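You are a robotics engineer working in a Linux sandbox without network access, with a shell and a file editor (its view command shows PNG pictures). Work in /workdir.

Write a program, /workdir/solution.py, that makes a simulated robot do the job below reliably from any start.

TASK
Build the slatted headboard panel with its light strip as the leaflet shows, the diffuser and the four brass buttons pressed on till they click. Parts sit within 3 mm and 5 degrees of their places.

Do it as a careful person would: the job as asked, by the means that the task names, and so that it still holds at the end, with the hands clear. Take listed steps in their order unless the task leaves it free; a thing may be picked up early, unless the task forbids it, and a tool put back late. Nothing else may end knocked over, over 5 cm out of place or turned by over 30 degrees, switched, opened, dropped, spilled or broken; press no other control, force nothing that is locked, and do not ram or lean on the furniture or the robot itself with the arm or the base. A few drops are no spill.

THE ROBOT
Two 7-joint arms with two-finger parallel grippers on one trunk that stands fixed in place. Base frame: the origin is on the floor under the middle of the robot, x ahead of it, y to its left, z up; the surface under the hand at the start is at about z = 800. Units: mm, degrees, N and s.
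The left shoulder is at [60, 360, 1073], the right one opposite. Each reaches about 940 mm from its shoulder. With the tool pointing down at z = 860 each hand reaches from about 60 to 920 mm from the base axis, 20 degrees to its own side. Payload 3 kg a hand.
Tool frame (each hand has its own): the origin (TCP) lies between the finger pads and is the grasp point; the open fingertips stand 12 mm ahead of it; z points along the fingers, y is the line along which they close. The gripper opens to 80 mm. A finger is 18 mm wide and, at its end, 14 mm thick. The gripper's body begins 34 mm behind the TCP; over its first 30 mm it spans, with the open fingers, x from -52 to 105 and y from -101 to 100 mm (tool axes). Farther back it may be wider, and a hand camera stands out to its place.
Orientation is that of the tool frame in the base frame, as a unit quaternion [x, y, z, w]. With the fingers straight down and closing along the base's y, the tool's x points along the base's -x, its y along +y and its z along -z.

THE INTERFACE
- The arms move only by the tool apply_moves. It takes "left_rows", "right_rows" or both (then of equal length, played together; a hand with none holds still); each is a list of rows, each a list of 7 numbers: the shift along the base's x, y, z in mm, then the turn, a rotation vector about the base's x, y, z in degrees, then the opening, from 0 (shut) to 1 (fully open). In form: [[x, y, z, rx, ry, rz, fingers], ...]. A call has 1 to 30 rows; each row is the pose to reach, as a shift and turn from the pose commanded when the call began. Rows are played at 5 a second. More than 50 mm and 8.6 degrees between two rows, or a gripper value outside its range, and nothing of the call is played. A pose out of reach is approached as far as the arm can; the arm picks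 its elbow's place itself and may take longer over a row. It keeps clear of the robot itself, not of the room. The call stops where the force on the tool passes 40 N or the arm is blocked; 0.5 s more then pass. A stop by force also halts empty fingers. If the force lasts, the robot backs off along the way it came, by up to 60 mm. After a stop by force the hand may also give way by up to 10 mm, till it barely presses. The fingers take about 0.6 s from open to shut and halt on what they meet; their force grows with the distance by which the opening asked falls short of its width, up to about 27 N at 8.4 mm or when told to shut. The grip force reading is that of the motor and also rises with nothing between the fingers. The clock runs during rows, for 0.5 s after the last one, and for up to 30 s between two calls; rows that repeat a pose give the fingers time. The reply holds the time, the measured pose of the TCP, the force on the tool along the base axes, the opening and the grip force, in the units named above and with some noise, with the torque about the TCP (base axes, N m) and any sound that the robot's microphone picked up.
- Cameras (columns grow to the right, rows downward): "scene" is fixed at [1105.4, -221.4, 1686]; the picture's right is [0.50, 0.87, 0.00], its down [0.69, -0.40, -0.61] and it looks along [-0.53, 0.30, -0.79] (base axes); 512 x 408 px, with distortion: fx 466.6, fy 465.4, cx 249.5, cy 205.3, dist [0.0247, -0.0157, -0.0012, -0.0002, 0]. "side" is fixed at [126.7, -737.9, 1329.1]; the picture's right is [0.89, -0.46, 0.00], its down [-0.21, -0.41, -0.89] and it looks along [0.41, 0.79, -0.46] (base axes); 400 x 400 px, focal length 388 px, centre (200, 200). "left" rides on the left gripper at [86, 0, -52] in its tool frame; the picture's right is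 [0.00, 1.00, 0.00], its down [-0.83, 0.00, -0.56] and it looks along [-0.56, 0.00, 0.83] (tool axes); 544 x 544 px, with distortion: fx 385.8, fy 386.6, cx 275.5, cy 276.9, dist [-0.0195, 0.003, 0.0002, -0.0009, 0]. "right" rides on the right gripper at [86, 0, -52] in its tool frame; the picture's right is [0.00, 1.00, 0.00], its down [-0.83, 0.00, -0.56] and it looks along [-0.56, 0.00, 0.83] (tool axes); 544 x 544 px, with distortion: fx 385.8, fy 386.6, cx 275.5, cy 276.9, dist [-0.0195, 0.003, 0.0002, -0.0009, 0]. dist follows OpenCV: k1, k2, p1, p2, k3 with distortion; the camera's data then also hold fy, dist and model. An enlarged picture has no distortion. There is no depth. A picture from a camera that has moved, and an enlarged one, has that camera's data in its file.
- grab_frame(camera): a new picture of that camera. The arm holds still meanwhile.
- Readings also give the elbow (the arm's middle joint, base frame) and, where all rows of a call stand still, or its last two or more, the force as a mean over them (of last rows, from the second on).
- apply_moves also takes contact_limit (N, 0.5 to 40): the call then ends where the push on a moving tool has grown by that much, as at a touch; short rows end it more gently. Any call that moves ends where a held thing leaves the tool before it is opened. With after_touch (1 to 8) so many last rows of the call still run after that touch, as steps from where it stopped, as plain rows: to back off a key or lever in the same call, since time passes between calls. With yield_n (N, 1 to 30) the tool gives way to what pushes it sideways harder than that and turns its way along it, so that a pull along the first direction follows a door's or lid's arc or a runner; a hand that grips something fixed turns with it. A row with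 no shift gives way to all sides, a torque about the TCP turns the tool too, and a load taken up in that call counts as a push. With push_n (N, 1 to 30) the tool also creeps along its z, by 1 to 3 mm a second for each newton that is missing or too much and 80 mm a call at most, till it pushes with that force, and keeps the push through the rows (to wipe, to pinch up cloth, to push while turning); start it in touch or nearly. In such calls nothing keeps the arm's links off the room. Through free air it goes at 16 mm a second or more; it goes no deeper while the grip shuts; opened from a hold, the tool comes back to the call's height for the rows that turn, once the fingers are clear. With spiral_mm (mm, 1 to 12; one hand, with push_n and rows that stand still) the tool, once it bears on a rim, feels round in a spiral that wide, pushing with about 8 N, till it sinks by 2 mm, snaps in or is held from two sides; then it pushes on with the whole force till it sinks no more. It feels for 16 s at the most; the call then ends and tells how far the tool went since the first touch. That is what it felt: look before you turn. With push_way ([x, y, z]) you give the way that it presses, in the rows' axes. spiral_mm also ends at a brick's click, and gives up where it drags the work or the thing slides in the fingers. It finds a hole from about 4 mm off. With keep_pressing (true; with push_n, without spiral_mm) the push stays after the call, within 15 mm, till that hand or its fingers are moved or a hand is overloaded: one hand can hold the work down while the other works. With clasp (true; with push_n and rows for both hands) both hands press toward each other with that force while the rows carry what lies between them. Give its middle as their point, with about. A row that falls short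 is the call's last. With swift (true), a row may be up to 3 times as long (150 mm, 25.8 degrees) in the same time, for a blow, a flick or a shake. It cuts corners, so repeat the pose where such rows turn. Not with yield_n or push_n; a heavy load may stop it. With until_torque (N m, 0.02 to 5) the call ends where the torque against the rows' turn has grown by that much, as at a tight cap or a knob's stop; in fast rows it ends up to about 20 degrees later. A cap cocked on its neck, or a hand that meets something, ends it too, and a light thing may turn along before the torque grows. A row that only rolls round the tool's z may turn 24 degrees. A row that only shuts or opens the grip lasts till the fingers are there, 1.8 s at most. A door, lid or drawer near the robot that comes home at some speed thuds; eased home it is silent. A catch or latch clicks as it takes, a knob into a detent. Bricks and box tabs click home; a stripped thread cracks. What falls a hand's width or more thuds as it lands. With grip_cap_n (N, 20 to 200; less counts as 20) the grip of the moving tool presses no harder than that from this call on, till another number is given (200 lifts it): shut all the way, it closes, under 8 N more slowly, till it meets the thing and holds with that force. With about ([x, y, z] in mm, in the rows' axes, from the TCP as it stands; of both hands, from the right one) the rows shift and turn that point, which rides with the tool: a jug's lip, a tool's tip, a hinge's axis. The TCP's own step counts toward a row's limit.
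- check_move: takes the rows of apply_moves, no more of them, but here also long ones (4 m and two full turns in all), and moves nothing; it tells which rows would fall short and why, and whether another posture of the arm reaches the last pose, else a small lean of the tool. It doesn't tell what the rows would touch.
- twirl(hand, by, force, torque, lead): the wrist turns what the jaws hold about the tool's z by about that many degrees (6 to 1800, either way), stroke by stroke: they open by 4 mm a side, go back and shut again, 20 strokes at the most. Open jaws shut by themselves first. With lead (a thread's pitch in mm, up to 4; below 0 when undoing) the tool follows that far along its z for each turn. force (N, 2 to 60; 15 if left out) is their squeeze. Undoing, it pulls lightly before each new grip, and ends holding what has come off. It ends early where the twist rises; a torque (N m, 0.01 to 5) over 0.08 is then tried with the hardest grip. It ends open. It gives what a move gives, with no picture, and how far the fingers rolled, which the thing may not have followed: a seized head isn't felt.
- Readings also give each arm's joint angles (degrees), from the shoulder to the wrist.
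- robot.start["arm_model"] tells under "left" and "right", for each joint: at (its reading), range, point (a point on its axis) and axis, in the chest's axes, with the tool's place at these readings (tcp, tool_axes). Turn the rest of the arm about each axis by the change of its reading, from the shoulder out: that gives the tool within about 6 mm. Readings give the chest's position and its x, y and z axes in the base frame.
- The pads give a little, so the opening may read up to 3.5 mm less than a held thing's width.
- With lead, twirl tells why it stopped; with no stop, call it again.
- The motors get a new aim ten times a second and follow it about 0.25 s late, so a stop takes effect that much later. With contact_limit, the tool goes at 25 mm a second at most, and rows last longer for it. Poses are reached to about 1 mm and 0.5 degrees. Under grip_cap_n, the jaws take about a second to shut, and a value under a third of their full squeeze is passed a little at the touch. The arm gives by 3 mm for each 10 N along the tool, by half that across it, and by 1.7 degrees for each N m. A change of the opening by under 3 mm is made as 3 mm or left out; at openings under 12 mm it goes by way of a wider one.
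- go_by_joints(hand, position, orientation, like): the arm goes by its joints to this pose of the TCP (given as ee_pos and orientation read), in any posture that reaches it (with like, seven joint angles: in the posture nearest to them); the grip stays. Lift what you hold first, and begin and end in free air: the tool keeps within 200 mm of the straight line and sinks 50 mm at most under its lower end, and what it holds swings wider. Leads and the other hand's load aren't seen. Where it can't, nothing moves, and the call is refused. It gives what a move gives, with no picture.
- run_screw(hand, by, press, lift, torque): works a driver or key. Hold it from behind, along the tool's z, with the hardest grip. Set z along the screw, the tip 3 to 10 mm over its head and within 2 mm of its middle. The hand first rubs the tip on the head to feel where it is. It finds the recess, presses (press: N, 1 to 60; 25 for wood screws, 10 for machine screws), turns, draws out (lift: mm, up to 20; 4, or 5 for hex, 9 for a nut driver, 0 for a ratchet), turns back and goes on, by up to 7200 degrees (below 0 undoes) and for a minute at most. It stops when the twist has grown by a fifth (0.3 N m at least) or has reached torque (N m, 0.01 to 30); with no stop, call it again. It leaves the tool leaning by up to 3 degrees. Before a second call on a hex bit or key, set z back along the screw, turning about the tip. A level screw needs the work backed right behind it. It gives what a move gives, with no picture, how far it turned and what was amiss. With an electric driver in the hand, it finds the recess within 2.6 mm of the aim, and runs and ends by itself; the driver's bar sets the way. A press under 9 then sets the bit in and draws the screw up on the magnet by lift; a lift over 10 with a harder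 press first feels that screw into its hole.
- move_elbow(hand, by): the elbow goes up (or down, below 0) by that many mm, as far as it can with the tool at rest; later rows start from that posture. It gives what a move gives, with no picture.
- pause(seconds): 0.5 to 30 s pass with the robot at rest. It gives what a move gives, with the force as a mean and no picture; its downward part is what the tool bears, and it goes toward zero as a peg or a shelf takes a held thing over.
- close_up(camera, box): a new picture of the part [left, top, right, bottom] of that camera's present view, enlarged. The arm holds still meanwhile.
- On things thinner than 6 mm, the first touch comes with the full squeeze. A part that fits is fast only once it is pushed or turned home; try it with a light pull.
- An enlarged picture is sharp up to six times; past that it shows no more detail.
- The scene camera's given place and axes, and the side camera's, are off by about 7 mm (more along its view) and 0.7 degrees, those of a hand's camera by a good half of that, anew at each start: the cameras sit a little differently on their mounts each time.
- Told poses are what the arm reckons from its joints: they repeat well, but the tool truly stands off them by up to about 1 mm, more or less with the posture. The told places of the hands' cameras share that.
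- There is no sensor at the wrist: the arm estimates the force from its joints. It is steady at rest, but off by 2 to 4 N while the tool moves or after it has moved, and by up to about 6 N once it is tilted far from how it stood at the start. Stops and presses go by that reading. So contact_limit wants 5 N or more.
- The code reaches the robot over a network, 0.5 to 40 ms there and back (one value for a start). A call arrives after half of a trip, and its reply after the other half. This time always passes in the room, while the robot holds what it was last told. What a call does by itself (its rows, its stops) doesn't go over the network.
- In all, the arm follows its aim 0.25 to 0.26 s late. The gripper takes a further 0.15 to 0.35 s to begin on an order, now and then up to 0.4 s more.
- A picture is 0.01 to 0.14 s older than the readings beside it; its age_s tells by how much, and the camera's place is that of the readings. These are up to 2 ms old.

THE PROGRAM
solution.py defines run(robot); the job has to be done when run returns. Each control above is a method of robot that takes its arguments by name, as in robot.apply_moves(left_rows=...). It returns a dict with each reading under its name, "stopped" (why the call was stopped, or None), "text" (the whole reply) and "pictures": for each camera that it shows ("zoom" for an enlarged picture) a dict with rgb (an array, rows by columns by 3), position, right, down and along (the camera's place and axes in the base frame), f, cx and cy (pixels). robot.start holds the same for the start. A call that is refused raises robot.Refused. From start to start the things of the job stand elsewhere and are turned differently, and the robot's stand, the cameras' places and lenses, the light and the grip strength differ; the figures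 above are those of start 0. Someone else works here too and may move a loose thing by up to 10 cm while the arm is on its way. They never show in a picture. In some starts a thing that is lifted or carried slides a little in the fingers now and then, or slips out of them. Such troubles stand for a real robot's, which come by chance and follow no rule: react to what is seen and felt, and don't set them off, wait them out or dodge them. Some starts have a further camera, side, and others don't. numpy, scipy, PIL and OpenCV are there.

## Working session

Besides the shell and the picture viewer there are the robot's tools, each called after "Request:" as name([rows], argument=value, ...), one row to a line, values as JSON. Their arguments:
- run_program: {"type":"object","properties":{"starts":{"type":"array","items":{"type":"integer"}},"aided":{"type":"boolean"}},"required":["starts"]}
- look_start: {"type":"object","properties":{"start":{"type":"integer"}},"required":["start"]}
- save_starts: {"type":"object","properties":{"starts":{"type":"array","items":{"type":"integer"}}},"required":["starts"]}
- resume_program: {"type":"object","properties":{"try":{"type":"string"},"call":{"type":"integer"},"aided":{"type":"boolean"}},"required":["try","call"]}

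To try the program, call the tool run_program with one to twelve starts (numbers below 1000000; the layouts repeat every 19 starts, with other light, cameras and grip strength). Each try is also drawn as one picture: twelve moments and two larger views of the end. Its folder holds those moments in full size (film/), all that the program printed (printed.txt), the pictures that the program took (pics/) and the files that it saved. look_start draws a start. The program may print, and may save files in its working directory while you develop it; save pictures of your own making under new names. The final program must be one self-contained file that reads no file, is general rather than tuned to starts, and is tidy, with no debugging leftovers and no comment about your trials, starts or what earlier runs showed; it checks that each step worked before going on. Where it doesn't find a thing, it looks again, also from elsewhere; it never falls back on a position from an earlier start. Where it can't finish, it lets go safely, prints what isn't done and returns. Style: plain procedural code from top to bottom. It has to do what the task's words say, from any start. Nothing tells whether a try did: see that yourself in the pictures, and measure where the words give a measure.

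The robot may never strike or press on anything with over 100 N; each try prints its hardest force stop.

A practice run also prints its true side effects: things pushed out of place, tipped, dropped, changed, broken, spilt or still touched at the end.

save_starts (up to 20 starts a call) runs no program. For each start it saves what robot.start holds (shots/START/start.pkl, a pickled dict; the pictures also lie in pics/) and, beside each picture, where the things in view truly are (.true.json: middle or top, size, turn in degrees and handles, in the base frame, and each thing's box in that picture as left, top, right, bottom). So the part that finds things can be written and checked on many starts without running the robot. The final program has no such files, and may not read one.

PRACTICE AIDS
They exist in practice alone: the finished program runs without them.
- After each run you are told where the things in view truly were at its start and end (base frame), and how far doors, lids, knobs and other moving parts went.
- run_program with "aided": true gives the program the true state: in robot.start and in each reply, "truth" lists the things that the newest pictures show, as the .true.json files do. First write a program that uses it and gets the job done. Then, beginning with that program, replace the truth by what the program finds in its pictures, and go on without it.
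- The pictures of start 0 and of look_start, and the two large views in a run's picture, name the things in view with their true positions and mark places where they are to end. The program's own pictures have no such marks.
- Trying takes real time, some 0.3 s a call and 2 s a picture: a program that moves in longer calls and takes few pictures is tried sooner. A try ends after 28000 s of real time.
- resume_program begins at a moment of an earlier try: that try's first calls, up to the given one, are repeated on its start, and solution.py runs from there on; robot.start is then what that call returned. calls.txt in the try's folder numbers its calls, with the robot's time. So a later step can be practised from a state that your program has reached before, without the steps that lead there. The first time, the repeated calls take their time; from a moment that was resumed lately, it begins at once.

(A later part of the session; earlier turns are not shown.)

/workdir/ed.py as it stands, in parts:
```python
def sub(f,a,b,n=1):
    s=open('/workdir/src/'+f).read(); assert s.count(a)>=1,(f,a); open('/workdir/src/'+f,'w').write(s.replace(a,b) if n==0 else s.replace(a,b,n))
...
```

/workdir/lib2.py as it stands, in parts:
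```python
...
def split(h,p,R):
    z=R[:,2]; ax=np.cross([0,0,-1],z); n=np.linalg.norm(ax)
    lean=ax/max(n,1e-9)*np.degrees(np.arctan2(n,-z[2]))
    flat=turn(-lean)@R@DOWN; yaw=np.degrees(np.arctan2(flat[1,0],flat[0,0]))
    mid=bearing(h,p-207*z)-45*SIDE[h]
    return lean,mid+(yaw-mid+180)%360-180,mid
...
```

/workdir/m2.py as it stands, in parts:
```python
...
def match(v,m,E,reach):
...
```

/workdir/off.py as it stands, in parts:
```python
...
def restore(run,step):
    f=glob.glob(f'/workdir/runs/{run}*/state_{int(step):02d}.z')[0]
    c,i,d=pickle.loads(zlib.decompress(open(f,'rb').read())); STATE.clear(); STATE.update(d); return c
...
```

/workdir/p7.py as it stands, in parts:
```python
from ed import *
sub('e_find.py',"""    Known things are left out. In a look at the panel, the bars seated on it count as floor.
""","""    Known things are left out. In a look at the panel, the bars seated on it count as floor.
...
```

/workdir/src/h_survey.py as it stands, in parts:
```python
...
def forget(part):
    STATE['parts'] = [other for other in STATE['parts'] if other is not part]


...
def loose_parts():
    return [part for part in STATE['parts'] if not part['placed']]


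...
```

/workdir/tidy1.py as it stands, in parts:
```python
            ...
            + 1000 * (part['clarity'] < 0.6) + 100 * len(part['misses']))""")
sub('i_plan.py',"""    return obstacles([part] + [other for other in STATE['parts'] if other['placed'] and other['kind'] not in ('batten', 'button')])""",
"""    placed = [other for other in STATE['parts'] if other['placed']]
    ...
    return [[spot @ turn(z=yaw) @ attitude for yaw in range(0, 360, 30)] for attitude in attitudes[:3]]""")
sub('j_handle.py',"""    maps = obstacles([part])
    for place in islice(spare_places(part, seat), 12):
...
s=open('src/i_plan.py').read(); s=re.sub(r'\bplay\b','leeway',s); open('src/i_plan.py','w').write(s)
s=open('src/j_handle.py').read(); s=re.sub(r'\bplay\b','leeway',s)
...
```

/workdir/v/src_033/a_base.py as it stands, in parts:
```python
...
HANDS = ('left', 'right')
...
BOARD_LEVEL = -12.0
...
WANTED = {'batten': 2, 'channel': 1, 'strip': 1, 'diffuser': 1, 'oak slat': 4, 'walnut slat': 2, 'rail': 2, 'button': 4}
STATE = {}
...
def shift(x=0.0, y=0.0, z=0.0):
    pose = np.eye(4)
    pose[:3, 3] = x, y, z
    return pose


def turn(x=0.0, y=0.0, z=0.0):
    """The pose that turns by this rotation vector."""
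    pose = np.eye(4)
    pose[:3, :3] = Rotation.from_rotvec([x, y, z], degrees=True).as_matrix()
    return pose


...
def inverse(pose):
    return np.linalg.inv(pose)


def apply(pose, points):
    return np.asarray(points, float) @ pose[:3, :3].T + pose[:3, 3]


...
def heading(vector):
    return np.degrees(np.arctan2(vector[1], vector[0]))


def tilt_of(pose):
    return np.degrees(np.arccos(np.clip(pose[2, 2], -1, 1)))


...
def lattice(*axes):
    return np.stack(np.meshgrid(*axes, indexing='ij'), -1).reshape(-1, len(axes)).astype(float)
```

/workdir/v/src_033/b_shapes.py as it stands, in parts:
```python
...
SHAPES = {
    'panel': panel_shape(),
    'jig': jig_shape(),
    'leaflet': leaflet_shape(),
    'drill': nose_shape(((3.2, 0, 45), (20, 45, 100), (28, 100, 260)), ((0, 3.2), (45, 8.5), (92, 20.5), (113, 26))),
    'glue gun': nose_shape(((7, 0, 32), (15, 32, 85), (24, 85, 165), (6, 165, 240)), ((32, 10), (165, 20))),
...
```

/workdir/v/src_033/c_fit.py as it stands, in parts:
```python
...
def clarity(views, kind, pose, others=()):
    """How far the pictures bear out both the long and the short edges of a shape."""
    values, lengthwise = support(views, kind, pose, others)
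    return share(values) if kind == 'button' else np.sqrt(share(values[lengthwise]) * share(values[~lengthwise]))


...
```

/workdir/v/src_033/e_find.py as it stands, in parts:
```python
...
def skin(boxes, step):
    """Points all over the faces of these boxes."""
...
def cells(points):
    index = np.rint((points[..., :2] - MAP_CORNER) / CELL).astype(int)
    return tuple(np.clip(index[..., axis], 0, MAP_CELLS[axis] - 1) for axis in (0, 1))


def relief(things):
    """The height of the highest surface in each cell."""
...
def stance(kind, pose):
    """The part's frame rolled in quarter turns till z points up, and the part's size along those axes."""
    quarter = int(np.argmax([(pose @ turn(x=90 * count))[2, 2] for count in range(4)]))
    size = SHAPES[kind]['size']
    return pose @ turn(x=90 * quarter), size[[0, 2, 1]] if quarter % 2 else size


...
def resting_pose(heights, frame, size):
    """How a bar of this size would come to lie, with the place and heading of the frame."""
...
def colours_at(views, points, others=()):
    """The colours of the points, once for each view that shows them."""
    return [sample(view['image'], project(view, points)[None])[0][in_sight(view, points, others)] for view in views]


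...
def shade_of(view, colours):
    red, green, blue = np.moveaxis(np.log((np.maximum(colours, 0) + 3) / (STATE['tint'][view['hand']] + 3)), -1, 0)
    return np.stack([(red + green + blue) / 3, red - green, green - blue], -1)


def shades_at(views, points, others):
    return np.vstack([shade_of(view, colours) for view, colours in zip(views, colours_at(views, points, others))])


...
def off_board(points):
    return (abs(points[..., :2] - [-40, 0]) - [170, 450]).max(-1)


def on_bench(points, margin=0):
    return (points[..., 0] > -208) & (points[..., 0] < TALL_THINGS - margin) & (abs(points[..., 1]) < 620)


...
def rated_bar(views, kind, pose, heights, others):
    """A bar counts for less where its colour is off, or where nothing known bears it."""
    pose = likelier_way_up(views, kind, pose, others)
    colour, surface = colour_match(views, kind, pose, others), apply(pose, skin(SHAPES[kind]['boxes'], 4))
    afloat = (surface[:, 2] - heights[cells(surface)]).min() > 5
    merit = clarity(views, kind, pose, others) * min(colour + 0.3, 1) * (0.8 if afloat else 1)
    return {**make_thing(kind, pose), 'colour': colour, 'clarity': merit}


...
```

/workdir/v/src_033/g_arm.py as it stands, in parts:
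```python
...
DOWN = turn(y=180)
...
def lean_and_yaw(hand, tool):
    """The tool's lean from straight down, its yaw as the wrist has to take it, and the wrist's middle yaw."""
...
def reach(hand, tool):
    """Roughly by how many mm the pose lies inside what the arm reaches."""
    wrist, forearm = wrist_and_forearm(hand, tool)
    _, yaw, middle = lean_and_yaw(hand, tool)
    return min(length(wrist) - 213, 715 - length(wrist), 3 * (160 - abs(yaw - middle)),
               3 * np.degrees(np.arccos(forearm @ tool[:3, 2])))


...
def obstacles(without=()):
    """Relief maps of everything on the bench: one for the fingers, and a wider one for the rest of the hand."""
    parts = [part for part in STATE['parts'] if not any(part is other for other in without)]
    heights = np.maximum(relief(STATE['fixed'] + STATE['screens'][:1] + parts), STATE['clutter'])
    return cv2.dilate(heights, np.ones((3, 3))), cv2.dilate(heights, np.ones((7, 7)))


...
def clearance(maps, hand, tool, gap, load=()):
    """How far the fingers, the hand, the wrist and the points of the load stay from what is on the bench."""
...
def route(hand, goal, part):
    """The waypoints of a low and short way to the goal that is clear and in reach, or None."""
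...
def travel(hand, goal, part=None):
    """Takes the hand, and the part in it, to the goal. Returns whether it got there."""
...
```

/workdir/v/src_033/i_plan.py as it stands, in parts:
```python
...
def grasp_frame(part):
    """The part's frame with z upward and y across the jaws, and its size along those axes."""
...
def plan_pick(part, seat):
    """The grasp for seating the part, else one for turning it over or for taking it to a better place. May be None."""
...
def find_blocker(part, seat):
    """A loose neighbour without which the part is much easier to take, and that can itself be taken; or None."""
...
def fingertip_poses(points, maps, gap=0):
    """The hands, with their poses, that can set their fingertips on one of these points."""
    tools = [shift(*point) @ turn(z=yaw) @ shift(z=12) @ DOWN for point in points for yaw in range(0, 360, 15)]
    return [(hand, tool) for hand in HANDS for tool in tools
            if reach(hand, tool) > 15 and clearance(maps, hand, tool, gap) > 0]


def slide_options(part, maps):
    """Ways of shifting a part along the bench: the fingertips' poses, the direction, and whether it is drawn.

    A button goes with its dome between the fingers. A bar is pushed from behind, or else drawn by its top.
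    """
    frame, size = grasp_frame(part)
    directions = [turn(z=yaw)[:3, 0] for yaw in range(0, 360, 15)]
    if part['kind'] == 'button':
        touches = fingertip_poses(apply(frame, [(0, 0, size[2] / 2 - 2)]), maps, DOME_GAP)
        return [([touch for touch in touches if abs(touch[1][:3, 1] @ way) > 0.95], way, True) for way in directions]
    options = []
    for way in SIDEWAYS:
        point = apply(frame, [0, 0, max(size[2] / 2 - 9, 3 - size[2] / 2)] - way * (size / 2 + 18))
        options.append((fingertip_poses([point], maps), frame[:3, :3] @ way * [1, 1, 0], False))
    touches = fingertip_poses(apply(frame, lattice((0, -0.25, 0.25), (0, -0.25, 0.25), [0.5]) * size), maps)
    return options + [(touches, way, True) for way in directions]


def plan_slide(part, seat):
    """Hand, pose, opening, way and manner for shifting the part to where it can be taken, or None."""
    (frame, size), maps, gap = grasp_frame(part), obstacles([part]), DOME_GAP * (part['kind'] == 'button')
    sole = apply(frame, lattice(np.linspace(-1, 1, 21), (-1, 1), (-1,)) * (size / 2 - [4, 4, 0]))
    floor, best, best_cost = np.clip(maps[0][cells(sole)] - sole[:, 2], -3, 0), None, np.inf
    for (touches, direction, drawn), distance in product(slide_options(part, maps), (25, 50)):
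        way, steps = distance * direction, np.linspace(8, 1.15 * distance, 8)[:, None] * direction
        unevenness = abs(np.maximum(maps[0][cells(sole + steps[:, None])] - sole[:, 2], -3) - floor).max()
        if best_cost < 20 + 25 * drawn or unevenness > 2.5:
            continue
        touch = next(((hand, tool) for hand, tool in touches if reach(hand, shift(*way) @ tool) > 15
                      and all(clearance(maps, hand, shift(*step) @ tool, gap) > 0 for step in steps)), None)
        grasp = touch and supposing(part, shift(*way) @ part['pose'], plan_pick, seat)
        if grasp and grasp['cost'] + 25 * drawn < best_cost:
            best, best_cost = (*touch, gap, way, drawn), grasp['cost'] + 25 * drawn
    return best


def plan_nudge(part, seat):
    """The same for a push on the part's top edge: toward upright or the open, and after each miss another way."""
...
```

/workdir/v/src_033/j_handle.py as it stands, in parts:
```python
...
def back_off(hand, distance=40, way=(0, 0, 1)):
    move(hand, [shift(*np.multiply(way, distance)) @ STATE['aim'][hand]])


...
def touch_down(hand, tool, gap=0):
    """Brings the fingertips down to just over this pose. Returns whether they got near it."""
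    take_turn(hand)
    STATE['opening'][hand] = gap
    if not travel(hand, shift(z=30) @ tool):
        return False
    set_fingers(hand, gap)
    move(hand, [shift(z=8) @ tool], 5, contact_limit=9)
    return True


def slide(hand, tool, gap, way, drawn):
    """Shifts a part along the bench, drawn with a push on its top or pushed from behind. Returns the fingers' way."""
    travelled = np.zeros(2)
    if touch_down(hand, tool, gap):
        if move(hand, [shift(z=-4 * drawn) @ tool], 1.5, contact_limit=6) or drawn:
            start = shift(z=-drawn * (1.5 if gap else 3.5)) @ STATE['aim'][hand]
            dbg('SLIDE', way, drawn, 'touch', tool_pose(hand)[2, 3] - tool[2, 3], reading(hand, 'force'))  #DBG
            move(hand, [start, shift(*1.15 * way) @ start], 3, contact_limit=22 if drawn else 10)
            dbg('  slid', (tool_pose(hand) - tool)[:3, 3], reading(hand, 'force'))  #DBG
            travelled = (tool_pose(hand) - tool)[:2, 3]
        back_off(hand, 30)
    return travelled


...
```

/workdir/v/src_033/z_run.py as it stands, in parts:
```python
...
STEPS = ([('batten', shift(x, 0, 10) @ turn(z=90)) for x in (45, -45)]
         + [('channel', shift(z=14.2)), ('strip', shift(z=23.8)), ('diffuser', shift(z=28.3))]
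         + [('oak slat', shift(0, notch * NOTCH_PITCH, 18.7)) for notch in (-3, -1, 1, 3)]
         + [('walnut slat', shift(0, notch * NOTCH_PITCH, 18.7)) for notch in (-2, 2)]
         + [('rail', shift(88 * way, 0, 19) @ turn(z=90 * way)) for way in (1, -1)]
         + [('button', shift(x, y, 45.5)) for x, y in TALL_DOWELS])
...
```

View /workdir/v/a.png

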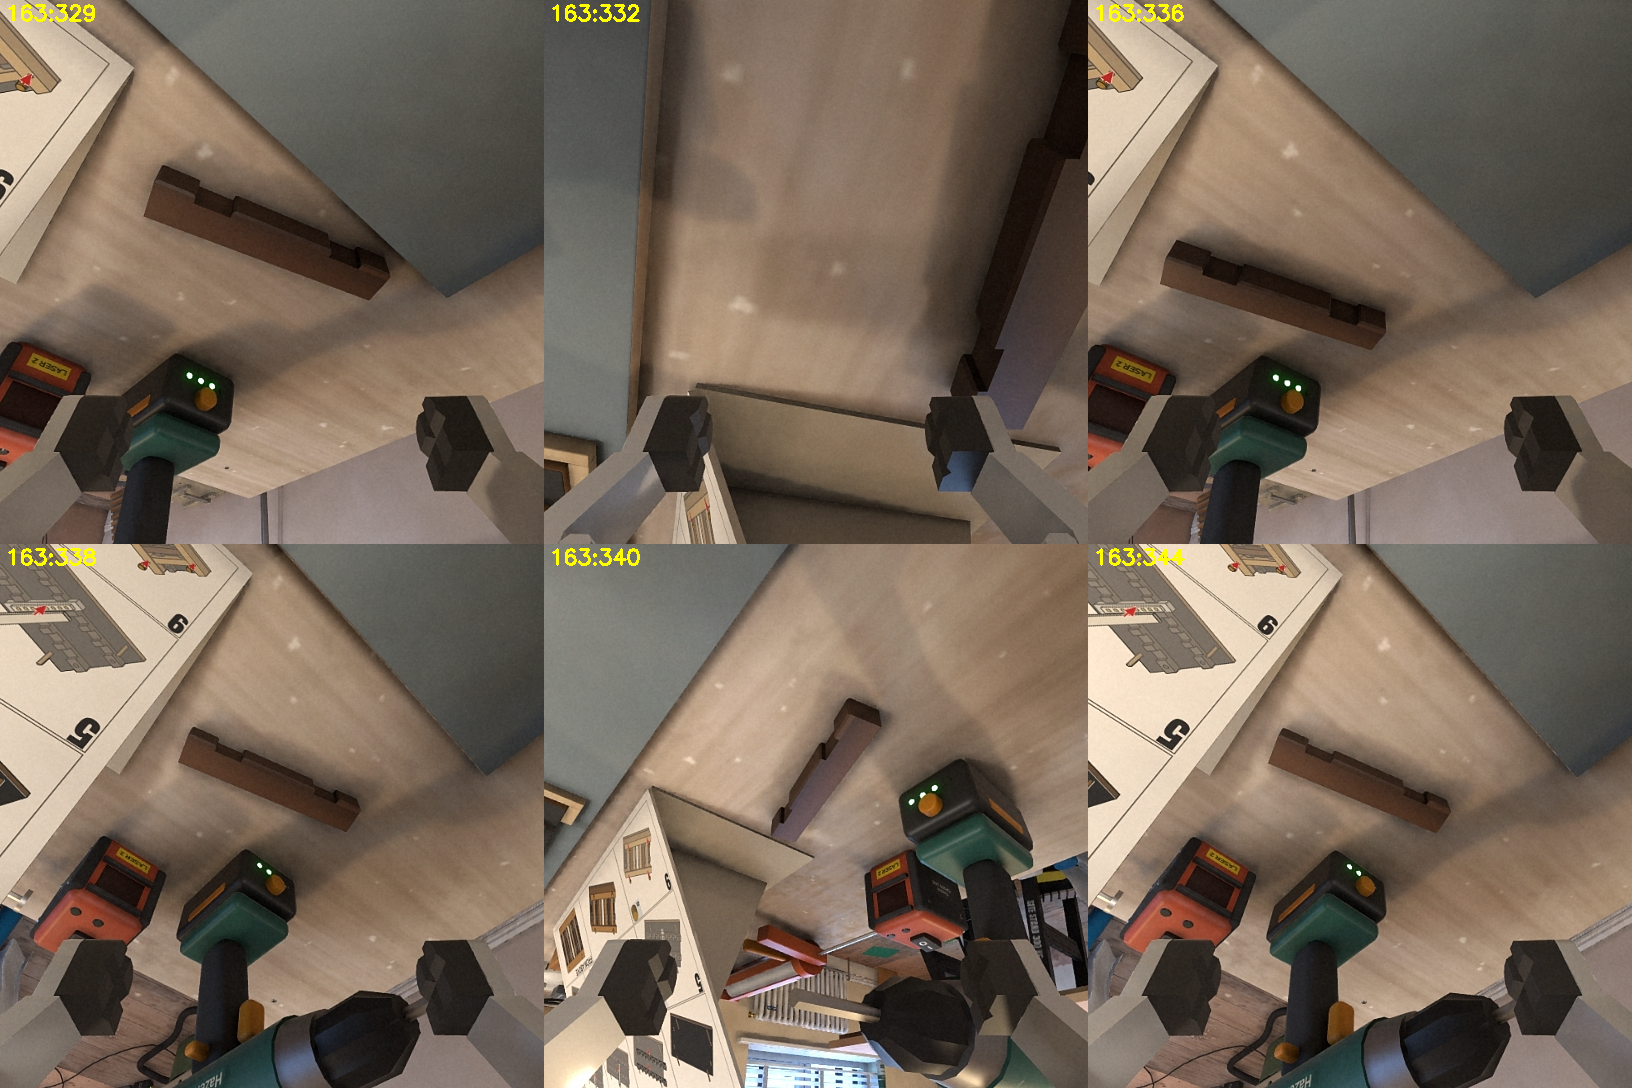

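```bash
cd /workdir; export OMP_NUM_THREADS=1; cat ed.py; cat > e5.py <<'EOF'
from ed import *
sub('i_plan.py','''    """The hands, with their poses, that can set their fingertips on one of these points."""
    tools = [shift(*point) @ turn(z=yaw) @ shift(z=12) @ DOWN for point in points for yaw in range(0, 360, 15)]
    return [(hand, tool) for hand in HANDS for tool in tools
            if reach(hand, tool) > 15 and clearance(maps, hand, tool, gap) > 0]
''','''    """The hands, with their poses, that can set their fingertips on one of these points: upright, or else leaning."""
    for pitch in (0, -25, 25, 45):
        attitude = turn(y=pitch) @ shift(x=-9 * np.sign(pitch), z=12) @ DOWN
        tools = [shift(*point) @ turn(z=yaw) @ attitude for point in points for yaw in range(0, 360, 15)]
        touches = [(hand, tool) for hand in HANDS for tool in tools
                   if reach(hand, tool) > 15 and clearance(maps, hand, tool, gap) > 0]
        if touches:
            break
    return touches
''')
sub('i_plan.py','product(slide_options(part, maps), (25, 50))','product(slide_options(part, maps), (25, 50, 85))')
sub('e_find.py','''    return np.vstack([shade_of(view, colours) for view, colours in zip(views, colours_at(views, points, others))])
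''','''    shades = [shade_of(view, colours) for view, colours in zip(views, colours_at(views, points, others))]
    return np.vstack([np.zeros((0, 3)), *shades])
''')
sub('e_find.py','''    """A bar counts for less where its colour is off, or where nothing known bears it."""''','''    """A bar counts for less where its colour is off or nothing known bears it, and so does a strip without lamps."""''')
sub('e_find.py','''    merit = clarity(views, kind, pose, others) * min(colour + 0.3, 1) * (0.8 if afloat else 1)
''','''    unlikely = afloat or (kind == 'strip' and tilt_of(pose) > 45)
    merit = clarity(views, kind, pose, others) * min(colour + 0.3, 1) * (0.8 if unlikely else 1)
''')
EOF
python e5.py; cat > t48.py <<'EOF'
from off import *
restore('033_start163',99)
part=[p for p in loose_parts() if p['kind']=='walnut slat'][0]; seat=STEPS[10][1]; print(part['pose'][:3,3])
part['misses']=[]
t=time.time(); print(plan_pick(part,seat), time.time()-t)
t=time.time(); pl=plan_slide(part,seat); print(time.time()-t)
if pl:
    print(pl[0],pl[1],pl[2:],lean_and_yaw(pl[0],pl[1]),reach(pl[0],pl[1]))
    STATE['opening'][pl[0]]=0; print(STATE['aim'][pl[0]][:3,3])
    r=route(pl[0],shift(z=30)@pl[1],None); print([x[:3,3] for x in r])
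EOF
python t48.py
```

```text
def sub(f,a,b,n=1):
    s=open('/workdir/src/'+f).read(); assert s.count(a)>=1,(f,a); open('/workdir/src/'+f,'w').write(s.replace(a,b) if n==0 else s.replace(a,b,n))
def func(f,name,new):
    """replace a top-level function"""
    import re
    s=open('/workdir/src/'+f).read(); i=s.index('def '+name+'('); m=re.search(r'\n\n\n(?=\S)|\n*\Z',s[i:]); j=i+m.start()
    open('/workdir/src/'+f,'w').write(s[:i]+new.strip('\n')+s[j:])
[258.61 316.79 -13.66]
None 0.260603666305542
1.6808927059173584
left [[  0.35  -0.87   0.35 239.93]
 [ -0.61  -0.5   -0.61 355.13]
 [  0.71   0.    -0.71  11.32]
 [  0.     0.     0.     1.  ]] (0, array([-82.1,  22. ,   0. ]), True) (array([-38.97, -22.5 ,  -0.  ]), np.float64(120.0), np.float64(-23.391797128193296)) 49.82460861542009
[-200.34  510.33  356.89]
WAY OUT [240. 355.  41.] [-13, -7, -5, -5, 3, 7] [-49.  -8.   0.]
[array([110.48, 346.65,  41.32]), array([190.48, 346.65,  41.32]), array([202.48, 346.65,  41.32]), array([214.48, 346.65,  41.32]), array([222.96, 338.16,  41.32]), array([231.45, 346.65,  41.32]), array([239.93, 355.13,  41.32])]
```

```bash
cd /workdir; export OMP_NUM_THREADS=1; cat > e5.py <<'EOF'
from ed import *
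sub('i_plan.py','''        touches = [(hand, tool) for hand in HANDS for tool in tools
                   if reach(hand, tool) > 15 and clearance(maps, hand, tool, gap) > 0]
''','''        touches = [(hand, tool) for hand in HANDS for tool in tools if reach(hand, tool) > 15
                   and all(clearance(maps, hand, tool @ shift(z=-back), gap) > 0 for back in (0, 30))]
''')
sub('j_handle.py','if not travel(hand, shift(z=30) @ tool):','if not travel(hand, tool @ shift(z=-30)):')
sub('j_handle.py','''        back_off(hand, 30)
    return travelled''','''        back_off(hand, 30, -tool[:3, 2])
    return travelled''')
EOF
python e5.py; python t48.py; cat > t49.py <<'EOF'
from off import *
import off,sys
off.dbg=lambda *a:None
rng=np.random.default_rng(int(sys.argv[1]))
runs=sorted(os.path.basename(os.path.dirname(f)) for f in glob.glob('runs/03[23]_*/state_00.z'))
seats={k:s for k,s in STEPS}
t0=time.time(); n=0; cnt={}
while time.time()-t0<float(sys.argv[2]):
    run=runs[rng.integers(len(runs))]; restore(run,0)
    cand=[p for p in loose_parts() if p['clarity']>0.65 and (off_board(p['pose'][:3,3])>-30 or rng.random()<0.15)]
    if not cand: continue
    part=cand[rng.integers(len(cand))]; kind=part['kind']
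    order=list(WANTED)
    for p in loose_parts():
        if p is not part and order.index(p['kind'])<order.index(kind): forget(p)
    a=rng.uniform(0,2*np.pi); d=rng.uniform(50,100); mv=shift(d*np.cos(a),d*np.sin(a),0)
    H=np.maximum(relief(STATE['fixed']+STATE['screens'][:1]+[p for p in STATE['parts'] if p is not part]),STATE['clutter'])
    pose=mv@part['pose']; pts=apply(pose,skin(SHAPES[kind]['boxes'],4)); fl=cv2.dilate(H,np.ones((3,3)))[cells(pts)]
    if fl.max()>BOARD_LEVEL+1 or not on_bench(pts).all() : continue
    if kind=='button':
        if np.ptp(fl)>1: continue
        pose=shift(z=fl.max()-pts[:,2].min())@pose
    else:
        fr,size=stance(kind,pose); pose=resting_pose(H,fr,size)@inverse(fr)@pose
    part['pose']=pose; seat=seats[kind]; n+=1
    how='pick' if plan_pick(part,seat) else 'block' if find_blocker(part,seat) else None
    if not how:
        pl=plan_slide(part,seat); how=pl and 'slide%d'%tilt_of(DOWN@pl[1])
    if not how: how=plan_nudge(part,seat) and 'nudge'
    cnt[how]=cnt.get(how,0)+1
    if how not in('pick',): print(run,kind,pose[:3,3].round(),round(heading(pose[:,0])),round(tilt_of(pose)),how,flush=True)
print(n,cnt)
EOF
python t49.py 1 240 > v/o1.txt & python t49.py 2 240 > v/o2.txt; wait; cat v/o1.txt v/o2.txt | grep -v "block$" | sort -k2,2 | head -150
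```

```text
[258.61 316.79 -13.66]
None 0.2765026092529297
0.79544997215271
032_start145 button [  -5. -466.  -15.] -2 92 slide0
032_start145 button [  94. -519.  -15.] -91 89 slide24
032_start145 button [ 103. -518.  -15.] -91 89 slide24
032_start145 button [ 123. -482.  -15.] -91 89 slide0
032_start145 button [ 178. -492.  -15.] 176 95 None
032_start146 button [ 191. -380.  -15.] 176 92 slide0
032_start147 button [  37. -466.  -14.] -47 80 slide0
032_start147 button [  40. -468.  -13.] 135 30 slide0
032_start147 button [  83. -517.  -14.] -47 80 slide24
032_start147 button [ 102. -544.  -14.] -47 80 None
032_start147 button [ 113. -513.  -14.] -47 80 slide24
032_start148 button [  80. -522.  -15.] -91 88 slide24
032_start149 button [  10. -531.  -15.] 44 95 slide0
032_start149 button [  37. -475.  -15.] -90 89 slide0
032_start149 button [ -18. -465.  -16.] 0 0 slide0
032_start149 button [ 101. -252.   -3.] -90 92 slide0
032_start149 button [ 246. -232.  -15.] -90 92 None
032_start150 button [   4. -557.  -15.] -90 84 slide0
032_start150 button [  59. -529.  -15.] 46 87 slide24
032_start150 button [ 114. -551.  -15.] 46 87 None
032_start151 button [ 227. -322.  -15.] 1 90 None
032_start151 button [-185. -471.  -15.] 177 98 slide25
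032_start152 button [  79. -533.  -15.] 44 90 slide24
032_start152 button [ 210. -346.  -13.] -180 139 slide0
032_start152 button [ 213. -353.  -13.] -180 139 slide0
032_start152 button [ 231. -381.  -13.] -180 139 None
032_start153 button [ 114. -576.  -13.] 0 137 None
032_start153 button [ 131. -581.  -16.] -180 180 None
032_start153 button [ 168. -449.  -16.] -180 180 None
032_start153 button [ 188. -326.  -15.] 0 88 slide24
032_start154 button [ 166. -263.  -15.] -47 85 nudge
032_start154 button [ 185. -232.  -15.] -47 85 None
032_start155 button [ 121. -522.  -16.] -180 180 slide45
033_start145 button [  89. -551.  -16.] -180 180 nudge
033_start145 button [ -71. -483.  -15.] -94 85 slide0
033_start146 button [ 137. -487.  -15.] 179 91 slide0
033_start150 button [   3. -531.  -12.] 46 126 slide0
033_start150 button [  90. -547.  -12.] 46 126 nudge
033_start150 button [ -70. -470.  -15.] -179 92 slide0
033_start150 button [ 102. -529.  -15.] -91 84 nudge
033_start150 button [ 126. -510.  -12.] 46 126 slide24
033_start150 button [ 141. -545.  -15.] -91 84 None
033_start150 button [ 181. -534.  -15.] -91 84 nudge
033_start153 button [  56. -549.  -13.] 0 139 slide24
033_start153 button [  58. -544.  -13.] 0 139 slide24
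033_start153 button [  92. -535.  -13.] 0 139 nudge
033_start153 button [ 104. -561.  -16.] -180 180 None
033_start153 button [ 110. -200.   -3.] -89 94 slide0
033_start153 button [ 112. -580.  -16.] -180 180 None
033_start153 button [ 121. -176.   -3.] -89 94 slide0
033_start153 button [ 133. -559.  -13.] 0 139 None
033_start153 button [ 176. -559.  -16.] -180 180 None
033_start157 button [ 149. -500.  -15.] 1 84 slide24
033_start157 button [ 165. -497.  -15.] 1 84 None
033_start157 button [ 167. -490.  -12.] 0 133 None
033_start158 button [   2. -480.  -13.] 135 145 slide0
033_start158 button [   5. -521.  -15.] -135 96 slide0
033_start158 button [  15. -515.  -15.] -135 96 slide0
033_start158 button [  45. -529.  -15.] -135 96 slide0
033_start159 button [ -68. -467.  -15.] -4 91 slide0
033_start159 button [ 168. -363.  -15.] -45 87 nudge
033_start160 button [  11. -520.  -15.] -129 91 slide0
033_start160 button [  13. -521.  -15.] -129 91 slide0
033_start160 button [ 140. -563.  -13.] 45 120 None
033_start161 button [  72. -559.  -13.] -46 121 slide45
033_start161 button [ 111. -507.  -15.] 46 87 slide24
033_start161 button [ 134. -523.  -15.] 46 87 nudge
033_start161 button [ 195. -509.  -15.] 46 87 None
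033_start161 button [ 210. -396.  -15.] 46 87 nudge
033_start162 button [ -48. -467.  -15.] 135 94 slide0
033_start163 button [ 168. -452.  -16.] 0 1 None
033_start163 channel [ 33. 467. -15.] 0 0 slide0
032_start140 oak slat [237. 319. -14.] 94 90 slide45
032_start146 oak slat [248. 295. -10.] 64 0 slide45
032_start152 oak slat [222. 302. -10.] 125 0 slide24
033_start146 oak slat [234. 291. -10.] 64 0 slide24
033_start160 oak slat [232. 384. -10.] 104 0 slide24
032_start150 walnut slat [247. 320. -10.] 135 0 slide24
032_start150 walnut slat [248. 305. -10.] 135 0 slide24
033_start158 walnut slat [259. 300. -10.] 136 0 None
295 {'pick': 256, 'slide0': 19, None: 7, 'slide24': 8, 'nudge': 2, 'block': 2, 'slide25': 1}
296 {'pick': 250, 'slide24': 10, 'nudge': 7, None: 14, 'block': 3, 'slide45': 4, 'slide0': 8}
```

```bash
cd /workdir; export OMP_NUM_THREADS=1; cat > t50.py <<'EOF'
import glob,re,numpy as np
n=0
for f in sorted(glob.glob('runs/0[123]*/log.txt')):
    L=open(f).read().splitlines(); last={}; n+=1
    for i,l in enumerate(L):
        m=re.match(r'\[(\d+)\] inspect (.*?) \[(.*?)\]',l)
        if m: last=(m[2],np.array(m[3].split(),float))
        m=re.search(r'pick (.*?) (left|right).*support ([\d.]+)',l)
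        if m and float(m[3])<0.5:
            for k in L[i+1:i+8]:
                m2=re.match(r'\[(\d+)\] inspect (.*?) \[(.*?)\]',k)
                if m2:
                    p=np.array(m2[3].split(),float); print(f.split('/')[1],last[0],last[1],m2[2],(p-last[1]).round(),round(np.linalg.norm(p-last[1]))); break
print(n)
EOF
python t50.py; cat > t48b.py <<'EOF'
from off import *
restore('033_start163',99)
part=[p for p in loose_parts() if p['kind']=='walnut slat'][0]; seat=STEPS[10][1]
frame,size=grasp_frame(part); maps=obstacles([part])
for pitch in (0,-25,-32,25,35,45,55):
  att=turn(y=pitch) @ shift(x=-9 * np.sign(pitch), z=12) @ DOWN
  for o in (-.4,-.25,0,.25,.4):
    pt=apply(frame,np.array([o,0,.5])*size); res=[]
    for yaw in range(0,360,15):
        tool=shift(*pt)@turn(z=yaw)@att
        res.append((min(reach('left',tool)-15,clearance(maps,'left',tool,0),clearance(maps,'left',tool@shift(z=-30),0)),yaw,reach('left',tool),clearance(maps,'left',tool,0),clearance(maps,'left',tool@shift(z=-30),0)))
    print(pitch,o,pt.round(),np.round(max(res)))
print([ (s['kind'],s['pose'][:3,3]) for s in STATE['screens']], STATE['frame']['left'][:3,3])
EOF
python t48b.py
```

```text
013_start20 strip [-158.3   88.    -5.4] strip [28. 92. -1.] 97
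013_start37 oak slat [ -18.1 -110.9   31. ] oak slat [-90. 386. -29.] 397
013_start37 oak slat [ -30.9 -233.5    3.2] oak slat [221. 527.  -6.] 571
013_start41 rail [ -26.7 -308.7    5.2] rail [ -2. -63.   2.] 63
013_start41 rail [ -26.1 -308.9    6. ] rail [-0.  0. -0.] 1
013_start41 rail [ -26.3 -308.9    5.5] rail [-0.  0.  0.] 0
013_start41 rail [ -26.5 -308.9    5.5] rail [-1.  6. -5.] 8
016_start58 diffuser [-157.9  -88.2   -6.8] diffuser [ 4. 73.  0.] 73
016_start65 oak slat [-118.9  480.7  -13.2] oak slat [ -46. -477.   12.] 479
016_start66 channel [ 83.4 420.   -2.4] channel [-52. -20.   0.] 56
016_start68 batten [ -28.  -199.9   -1. ] batten [  0. -53.   0.] 53
016_start69 rail [ -27.1 -272.1    5. ] rail [-140.  271.   -1.] 305
016_start70 batten [ -28.1 -199.4   -2. ] batten [ -0. -53.   1.] 53
016_start75 batten [ -28.4 -199.8   -1.6] batten [-28. -43.  -0.] 51
016_start75 channel [-101.8  476.4  -13. ] channel [23.  1.  0.] 23
019_start85 oak slat [-56.5 274.8   2.2] oak slat [153.   1.  -0.] 153
019_start91 oak slat [ 97.6 321.1   1.9] oak slat [ -5. -74.   0.] 74
019_start92 button [ -92.9 -462.3  -14.7] button [104.  -8.  -0.] 105
021_start120 oak slat [ -29.4 -229.7    0.9] oak slat [60. 22. -1.] 64
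021_start121 strip [-158.2   87.9   -5.1] strip [-33.  45.  -0.] 56
021_start125 strip [ -29.6 -231.    -6.8] strip [-63. 102.  25.] 122
021_start129 walnut slat [ -0.  -55.9  42.3] walnut slat [-1. -0.  1.] 1
021_start129 walnut slat [ -2.6 -56.2  42.4] walnut slat [-1. -0. -0.] 1
021_start129 walnut slat [ -4.6 -56.1  42.2] walnut slat [0. 0. 0.] 0
021_start129 walnut slat [ -4.6 -56.1  42.2] walnut slat [-1.  0.  0.] 1
021_start129 walnut slat [ -5.8 -55.9  42.3] walnut slat [ 0. -0. -0.] 0
021_start130 button [ -92.1 -461.   -15.4] button [103.  -8.  -0.] 104
021_start132 channel [ -7.9 497.6 -14.6] channel [-2.  2.  1.] 3
021_start132 button [61.6 21.  36.1] button [  3.   3. -14.] 14
026_start124 walnut slat [ 10.5 -71.3  30.1] walnut slat [ 0. -0. -0.] 0
026_start124 walnut slat [ 10.5 -71.5  29.9] walnut slat [ 0.  0. -0.] 0
026_start124 walnut slat [ 10.6 -71.5  29.5] walnut slat [0. 0. 0.] 0
026_start124 walnut slat [ 11.7 -75.2  30. ] walnut slat [0. 0. 0.] 1
026_start124 walnut slat [ 11.7 -75.1  30.5] walnut slat [0. 0. 0.] 0
026_start124 walnut slat [ 11.9 -74.9  30.6] walnut slat [ 0. -0. -0.] 0
026_start124 walnut slat [ 12.5 -76.   28.8] walnut slat [0. 0. 1.] 1
026_start124 walnut slat [ 12.7 -75.8  29.4] walnut slat [-0. -0. -1.] 1
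026_start124 walnut slat [ 12.4 -76.1  28.8] walnut slat [-0.  0.  0.] 1
026_start124 walnut slat [ 11.7 -75.9  29.1] walnut slat [ 1. -2.  2.] 3
028_start133 batten [ -27.7 -199.7   -2.2] batten [ -0. -53.   1.] 53
032_start145 diffuser [-158.   -88.3   -6.9] diffuser [-31.  83.   0.] 88
032_start148 oak slat [ -5.3 275.    1.8] oak slat [-51.  -0.   0.] 51
032_start150 batten [ -28.7 -252.6   -1. ] batten [-3. 59. -0.] 59
032_start151 channel [-79.6 477.  -13.5] channel [93. 36.  1.] 100
032_start154 strip [-157.4   88.    -7. ] strip [13. 27.  1.] 30
033_start146 oak slat [ -5.3 275.    1.7] oak slat [-51.  -0.   0.] 51
033_start158 batten [ -52.9 -198.    -1.2] batten [ 25. -55.   0.] 60
033_start159 oak slat [157.1 325.8 -13.8] oak slat [45. 53. -1.] 69
033_start160 batten [ -28.9 -253.    -1.3] batten [-47. -21.   0.] 51
033_start162 batten [ -28.3 -200.1   -1.5] batten [  0. -53.  -0.] 53
033_start163 walnut slat [178.8 322.3 -13.5] walnut slat [80. -5. -0.] 80
91
0 -0.4 [277. 255.  -4.] [-346.    0.   55. -346. -316.]
0 -0.25 [270. 278.  -4.] [-272.    0.   60. -272. -242.]
0 0 [259. 317.  -4.] [-114.  345.   68. -114.  -84.]
0 0.25 [247. 355.  -4.] [-25. 345.  74. -25. -25.]
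0 0.4 [241. 378.  -4.] [-22.  30.  76. -22. -22.]
-25 -0.4 [277. 255.  -4.] [-147.  345.   50. -147.  -92.]
-25 -0.25 [270. 278.  -4.] [-119.  345.   50. -119.  -71.]
-25 0 [259. 317.  -4.] [-25. 330.  75. -25. -25.]
-25 0.25 [247. 355.  -4.] [-9. 30. 47. -7. -9.]
-25 0.4 [241. 378.  -4.] [-12.   0.  37. -11. -12.]
-32 -0.4 [277. 255.  -4.] [-133.  345.   30. -133.  -79.]
-32 -0.25 [270. 278.  -4.] [-77. 330.  63. -77. -17.]
-32 0 [259. 317.  -4.] [-12. 345.  36. -12.  -9.]
-32 0.25 [247. 355.  -4.] [ 4. 30. 32.  5.  4.]
-32 0.4 [241. 378.  -4.] [-1. 45. 58. -1. -0.]
25 -0.4 [277. 255.  -4.] [-321.  195.   46. -321. -289.]
25 -0.25 [270. 278.  -4.] [-319.  195.   42. -319. -287.]
25 0 [259. 317.  -4.] [-314.  210.   54. -314. -279.]
25 0.25 [247. 355.  -4.] [-306.  210.   47. -306.  -21.]
25 0.4 [241. 378.  -4.] [-14. 225.  67. -11. -14.]
35 -0.4 [277. 255.  -4.] [-304.  180.   10. -304.  -94.]
35 -0.25 [270. 278.  -4.] [-300.  210.   45. -300. -167.]
35 0 [259. 317.  -4.] [-69. 150. -54. -13.  -7.]
35 0.25 [247. 355.  -4.] [-20. 135.  -5.  -8. -13.]
35 0.4 [241. 378.  -4.] [-24. 135.   1.  -3. -24.]
45 -0.4 [277. 255.  -4.] [-85. 150. -43. -85. -22.]
45 -0.25 [270. 278.  -4.] [-64. 150. -49. -51.  -8.]
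45 0 [259. 317.  -4.] [-21. 165.  -6.   1.   7.]
45 0.25 [247. 355.  -4.] [-13. 210.  48.  -4. -13.]
45 0.4 [241. 378.  -4.] [-15. 180.  31.  -4. -15.]
55 -0.4 [277. 255.  -4.] [-74. 150. -47. -74.  -2.]
55 -0.25 [270. 278.  -4.] [-69. 150. -54. -33.  12.]
55 0 [259. 317.  -4.] [-18. 135.  -3.   9.  -8.]
55 0.25 [247. 355.  -4.] [ -0. 195.  37.  -0.  -0.]
55 0.4 [241. 378.  -4.] [ -2. 210.  62.  -2.  -1.]
[('leaflet', array([160.21,  -5.74, -24.  ])), ('drill', array([186.41, 380.21, 183.65])), ('glue gun', array([ 106.99, -553.61,  102.85]))] [-529.28 -130.35 -822.89]
```

```bash
cd /workdir; export OMP_NUM_THREADS=1; cat > e5.py <<'EOF'
from ed import *
sub('i_plan.py','for pitch in (0, -25, 25, 45):','for pitch in (0, -20, 25, -31, 45, -36):')
sub('i_plan.py','lattice((0, -0.25, 0.25), (0, -0.25, 0.25), [0.5])','lattice((0, -0.2, 0.2, -0.35, 0.35), (0, -0.25, 0.25), [0.5])')
EOF
python e5.py; python t48.py; cat build.py; sed -n 1,200p dbg.py | grep -n "resume" -A25 | head -70
```

```text
[258.61 316.79 -13.66]
None 0.2946603298187256
2.070167064666748
left [[ -0.61  -0.71   0.36 237.55]
 [ -0.61   0.71   0.36 369.73]
 [ -0.52   0.    -0.86  11.4 ]
 [  0.     0.     0.     1.  ]] (0, array([-73.61,  42.5 ,   0.  ]), True) (array([ 21.92, -21.92,   0.  ]), np.float64(45.00000000000003), np.float64(-39.16317152846907)) 59.1010744871919
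[-200.34  510.33  356.89]
WAY OUT [238. 370.  41.] [-8, 2, 10] [ -8. -20.   0.]
[array([149.06, 349.24,  41.4 ]), array([229.06, 349.24,  41.4 ]), array([237.55, 357.73,  41.4 ]), array([237.55, 369.73,  41.4 ])]
"""build.py [final] [stop=N] [resume=RUN:STEP] [extra=FILE] [key=value]"""
import sys,glob,base64,pickle,zlib
src=''.join(open(f).read() for f in sorted(glob.glob('/workdir/src/[a-z]_*.py')))
opt=dict(a.split('=') for a in sys.argv[1:] if '=' in a)
if 'final' in sys.argv: src=''.join(l for l in src.splitlines(True) if not l.rstrip().endswith('#DBG'))
else:
    O={k:eval(v) for k,v in opt.items() if k not in('resume','extra')}
    if 'resume' in opt:
        run,step=opt['resume'].split(':'); f=glob.glob(f'/workdir/runs/{run}*/state_{int(step):02d}.z')[0]
        b=open(f,'rb').read(); O['state']=base64.b64encode(b).decode(); print('resume',f.split('/')[3],'call',pickle.loads(zlib.decompress(b))[0])
    src+=open('/workdir/dbg.py').read()+'OPT = %r\n'%O
    if 'extra' in opt: src+=open(opt['extra']).read()
open('/workdir/solution.py','w').write(src); compile(src,'solution.py','exec')
56:def dbg_resume():
57-    STATE['robot'] = Counting(STATE['robot'])
58-    if 'state' not in OPT: return None
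59-    CALLS[0], index, d = pickle.loads(zlib.decompress(base64.b64decode(OPT['state'])))
60-    STATE.update(d)
61-    if 'at' in OPT:
62-        CALLS[0] = OPT['at']; STATE['reply'] = STATE['robot'].start; STATE['aim'] = {h: tool_pose(h) for h in HANDS}
63-        STATE['hand'] = min(HANDS, key=lambda h: length(tool_pose(h)[:2, 3]))
64-    return index
```

```bash
cd /workdir; export OMP_NUM_THREADS=1; sed -n 1,8p runs/033_start146/log.txt | cut -c1-300;  grep -n "step 2" -A60 runs/033_start146/log.txt | cut -c1-200; cat t46.py; python t46.py 033_start146 23
```

```text
[5] leaflet [165.86   0.1  -24.  ] -0.77 0.91
[15] calibrated left 5 [ 1.89 -1.79 -3.85  0.11 -0.    0.03 -2.86  2.16  0.38  0.   -0.    0.01] 0.14
[19] drill [186.23 380.55 183.17] -179.95 0.7
[23] scan 7 oak(-56,274,1|0.92) oak(-108,274,1|0.91) oak(174,322,-10|0.85) wal(45,275,1|0.86) oak(-5,275,1|0.83) wal(-159,275,1|0.85) str(115,78,33|0.49)
[34] calibrated right 5 [-3.48  1.84 -3.98  0.3  -0.02 -0.43 -2.93  2.44  1.83  0.02  0.01  0.14] 0.13
[38] glue gun [ 120.24 -553.61   96.59] 118.66 0.59
[42] scan 16 rai(-27,-371,8|0.94) dif(-158,-87,-7|0.91) rai(-27,-309,7|0.91) bat(-28,-199,0|0.90) bat(-27,-252,0|0.88) but(117,-432,-4|0.80) but(10,-481,-18|0.83) but(-130,-481,-16|0.81) but(-129,-424,-4|0.86)
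[46] scan 17 str(-158,88,-5|0.95) cha(167,172,0|0.47)
33:[96] ==== step 2 channel cpu 140
34-[100] inspect channel [ 215.3 -427.8  -14.6] yaw 179.2 tilt 0.6 clarity 0.46
35-[104] GONE channel [ 215.34 -427.78  -14.65]
36-[108] scan 14 
37-[112] scan 14 
38-[116] scan 15 cha(209,-435,-13|0.49)
39-[120] GONE channel [ 209.22 -435.05  -13.24]
40-[124] scan 14 
41-[128] scan 14 
42-[132] scan 15 cha(210,-432,-13|0.48)
43-[137] scan 15 dif(-158,-87,-7|0.70) oak(-56,275,1|0.93) oak(-108,274,1|0.93) oak(-5,274,1|0.86) wal(45,275,1|0.87) oak(174,321,-10|0.83) wal(-159,274,1|0.82)
44-[142] GONE channel [ 210.31 -432.4   -13.31]
45-[146] scan 14 
46-[150] scan 14 dif(-158,-87,-7|0.90)
47-[154] scan 15 cha(209,-431,-15|0.48)
48-[158] GONE channel [ 209.7  -431.91  -15.17]
49-[162] scan 14 
50-[166] scan 14 
51-[170] scan 15 cha(210,-432,-11|0.49)
52-[174] scan 15 oak(-56,275,1|0.70) oak(-108,274,1|0.70) oak(-5,274,1|0.70) wal(45,275,1|0.70) oak(174,321,-10|0.70) wal(-159,274,1|0.70) dif(-158,-87,-7|0.91) cha(227,-425,-15|0.49)
53-[178] GONE channel [ 227.75 -425.    -15.48]
54-[180] UNWIND right False [100.6, 14.2, -97.9, 135.9, 19.0, 47.7, 23.3] [-4.4, -2.1, 7.7, 136.5, 0.3, 45.6, 37.0]
55-[185] scan 14 
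56-[189] scan 14 oak(-5,274,2|0.94) oak(-107,275,2|0.93) wal(45,275,2|0.90) oak(174,322,-10|0.85) oak(-56,275,2|0.85)
57-[193] scan 15 cha(213,-457,-14|0.48)
58-[197] GONE channel [ 213.69 -457.65  -14.1 ]
59-[201] scan 15 cha(205,-449,-14|0.46)
60-[205] scan 15 
61-[209] scan 15 cha(213,-435,-14|0.51)
62-[213] scan 15 dif(-158,-87,-6|0.96) oak(-55,276,1|0.93) oak(-5,275,2|0.87) wal(45,275,2|0.91) wal(-158,275,2|0.84) oak(175,322,-10|0.77)
63-[217] GONE channel [ 213.18 -435.84  -14.02]
64-[222] scan 14 
65-[226] scan 14 
66-[230] scan 15 cha(209,-437,-12|0.50)
67-[234] GONE channel [ 209.92 -437.57  -12.72]
68-[238] scan 14 
69-[242] scan 14 
70-[246] scan 15 cha(63,-461,-11|0.49)
71-[251] scan 15 dif(-158,-87,-6|0.70) oak(-107,274,1|0.90) oak(-56,274,1|0.89) oak(-5,274,1|0.88) wal(-159,274,1|0.87) oak(173,322,-10|0.86) wal(45,274,1|0.87) cha(33,460,-5|0.69)
72-[255] inspect channel [ 33.9 460.7  -5.5] yaw 20.0 tilt 14.7 clarity 0.75
73-[257] pick channel left cost 1.35 leeway 16 hold [-8.  0.  9.] pitch 0.0 fix [-2.26  0.71 -0.35] 1.73 support 0.88 214
74-[260]   miss [ 0.15  0.32 -0.2 ]
75-[261]   gap 19.5 False
76-[265]   hold change [ 2.31 -0.48  0.75] [-0.27  0.04 -0.14] merit 0.84 1.2
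77-[265]   assembly [0.2  0.18 0.65] 0.06 0.81
78-[268]   hover miss [ 0.3 -0.1]
79-[269]   lowered [-0.2   0.01 -0.05] [-3.8, -0.8, 2.3] False
80-[275]   assembly [0.32 0.5  0.32] 0.16 0.79
81-[275]   seated channel [ 0.31  0.12 -0.45] [ 1.2  -0.27 -0.09] 0.89 0.57
82-[275] ==== step 3 strip cpu 834
83-[279] inspect strip [-158.    87.8   -5.9] yaw 90.0 tilt 0.9 clarity 0.94
84-[281] pick strip left cost 7.56 leeway 16 hold [-2.02 -0.   14.3 ] pitch 12.0 fix [-0.16  0.39  0.61] 0.13 support 0.95 123
85-[284]   miss [0.07 0.19 0.02]
86-[285]   gap 10.7 False
87-[289]   hold change [ 0.79  0.3  -0.05] [ 0.26 -0.09 -0.01] merit 0.87 1.2
88-[289]   assembly [0.16 0.45 0.75] 0.09 0.84
89-[293]   hover miss [-0.31  0.13]
90-[294]   lowered [0.37 0.03 0.66] [-1.8, 0.0, 5.3] False
91-[300]   assembly [0.23 0.72 0.44] 0.12 0.81
92-[300]   seated strip [ 0.43 -0.05  0.07] [ 1.86 -0.07  0.1 ] 0.94 0.6
93-[300] ==== step 4 diffuser cpu 845
from off import *
import sys
run=sys.argv[1]; restore(run,0); ims=[]
for call in map(int,sys.argv[2:]):
    c=pickle.load(open(f'runs/{run}/stock_{call:04d}.pkl','rb')); V=[sview(run,n) for n in c['views']]
    for v in V:
        odd,pts,seen=foreground(v,c['middle'],c['half'],[*STATE['screens'],*c['sure']])
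        ims+=[v['rgb'],cv2.resize(np.dstack([odd*255]*3).astype(np.uint8),(544,544))]
        H=relief([*STATE['fixed'],*c['sure']])
        print(call,[(p[:2,3].round(),round(heading(p[:,0])),round(float(colour_match([v],'channel',p)),2)) for p in spot_bars(v,odd,pts,SHAPES['channel']['size'],H)])
sheet(ims,4,'v/a.png')
23 [(array([ -0., 277.]), 90, 0.0), (array([-103.,  279.]), 90, 0.01), (array([-51., 279.]), 90, 0.01), (array([ 52., 279.]), 90, 0.01), (array([180., 325.]), 66, 0.0), (array([-156.,  293.]), 93, 0.27), (array([ 38., 464.]), 17, 0.63), (array([221., 559.]), 123, 0.04), (array([244., 559.]), 150, 0.05), (array([-27., 267.]), 60, 0.14), (array([-129.,  287.]), 120, 0.17), (array([-77., 267.]), 60, 0.17)]
23 [(array([-157.,  274.]), 90, 0.56), (array([ -0., 274.]), 90, 0.0), (array([-105.,  274.]), 90, 0.01), (array([-53., 274.]), 90, 0.0), (array([ 52., 276.]), 90, 0.02), (array([178., 324.]), 63, 0.0), (array([251., 529.]), 108, 0.05), (array([271., 527.]), 105, 0.05), (array([ 42., 466.]), 18, 0.56), (array([-34., 156.]), 174, 0.39), (array([-95.,  95.]), 93, 0.36), (array([226., 544.]), 117, 0.05)]
```

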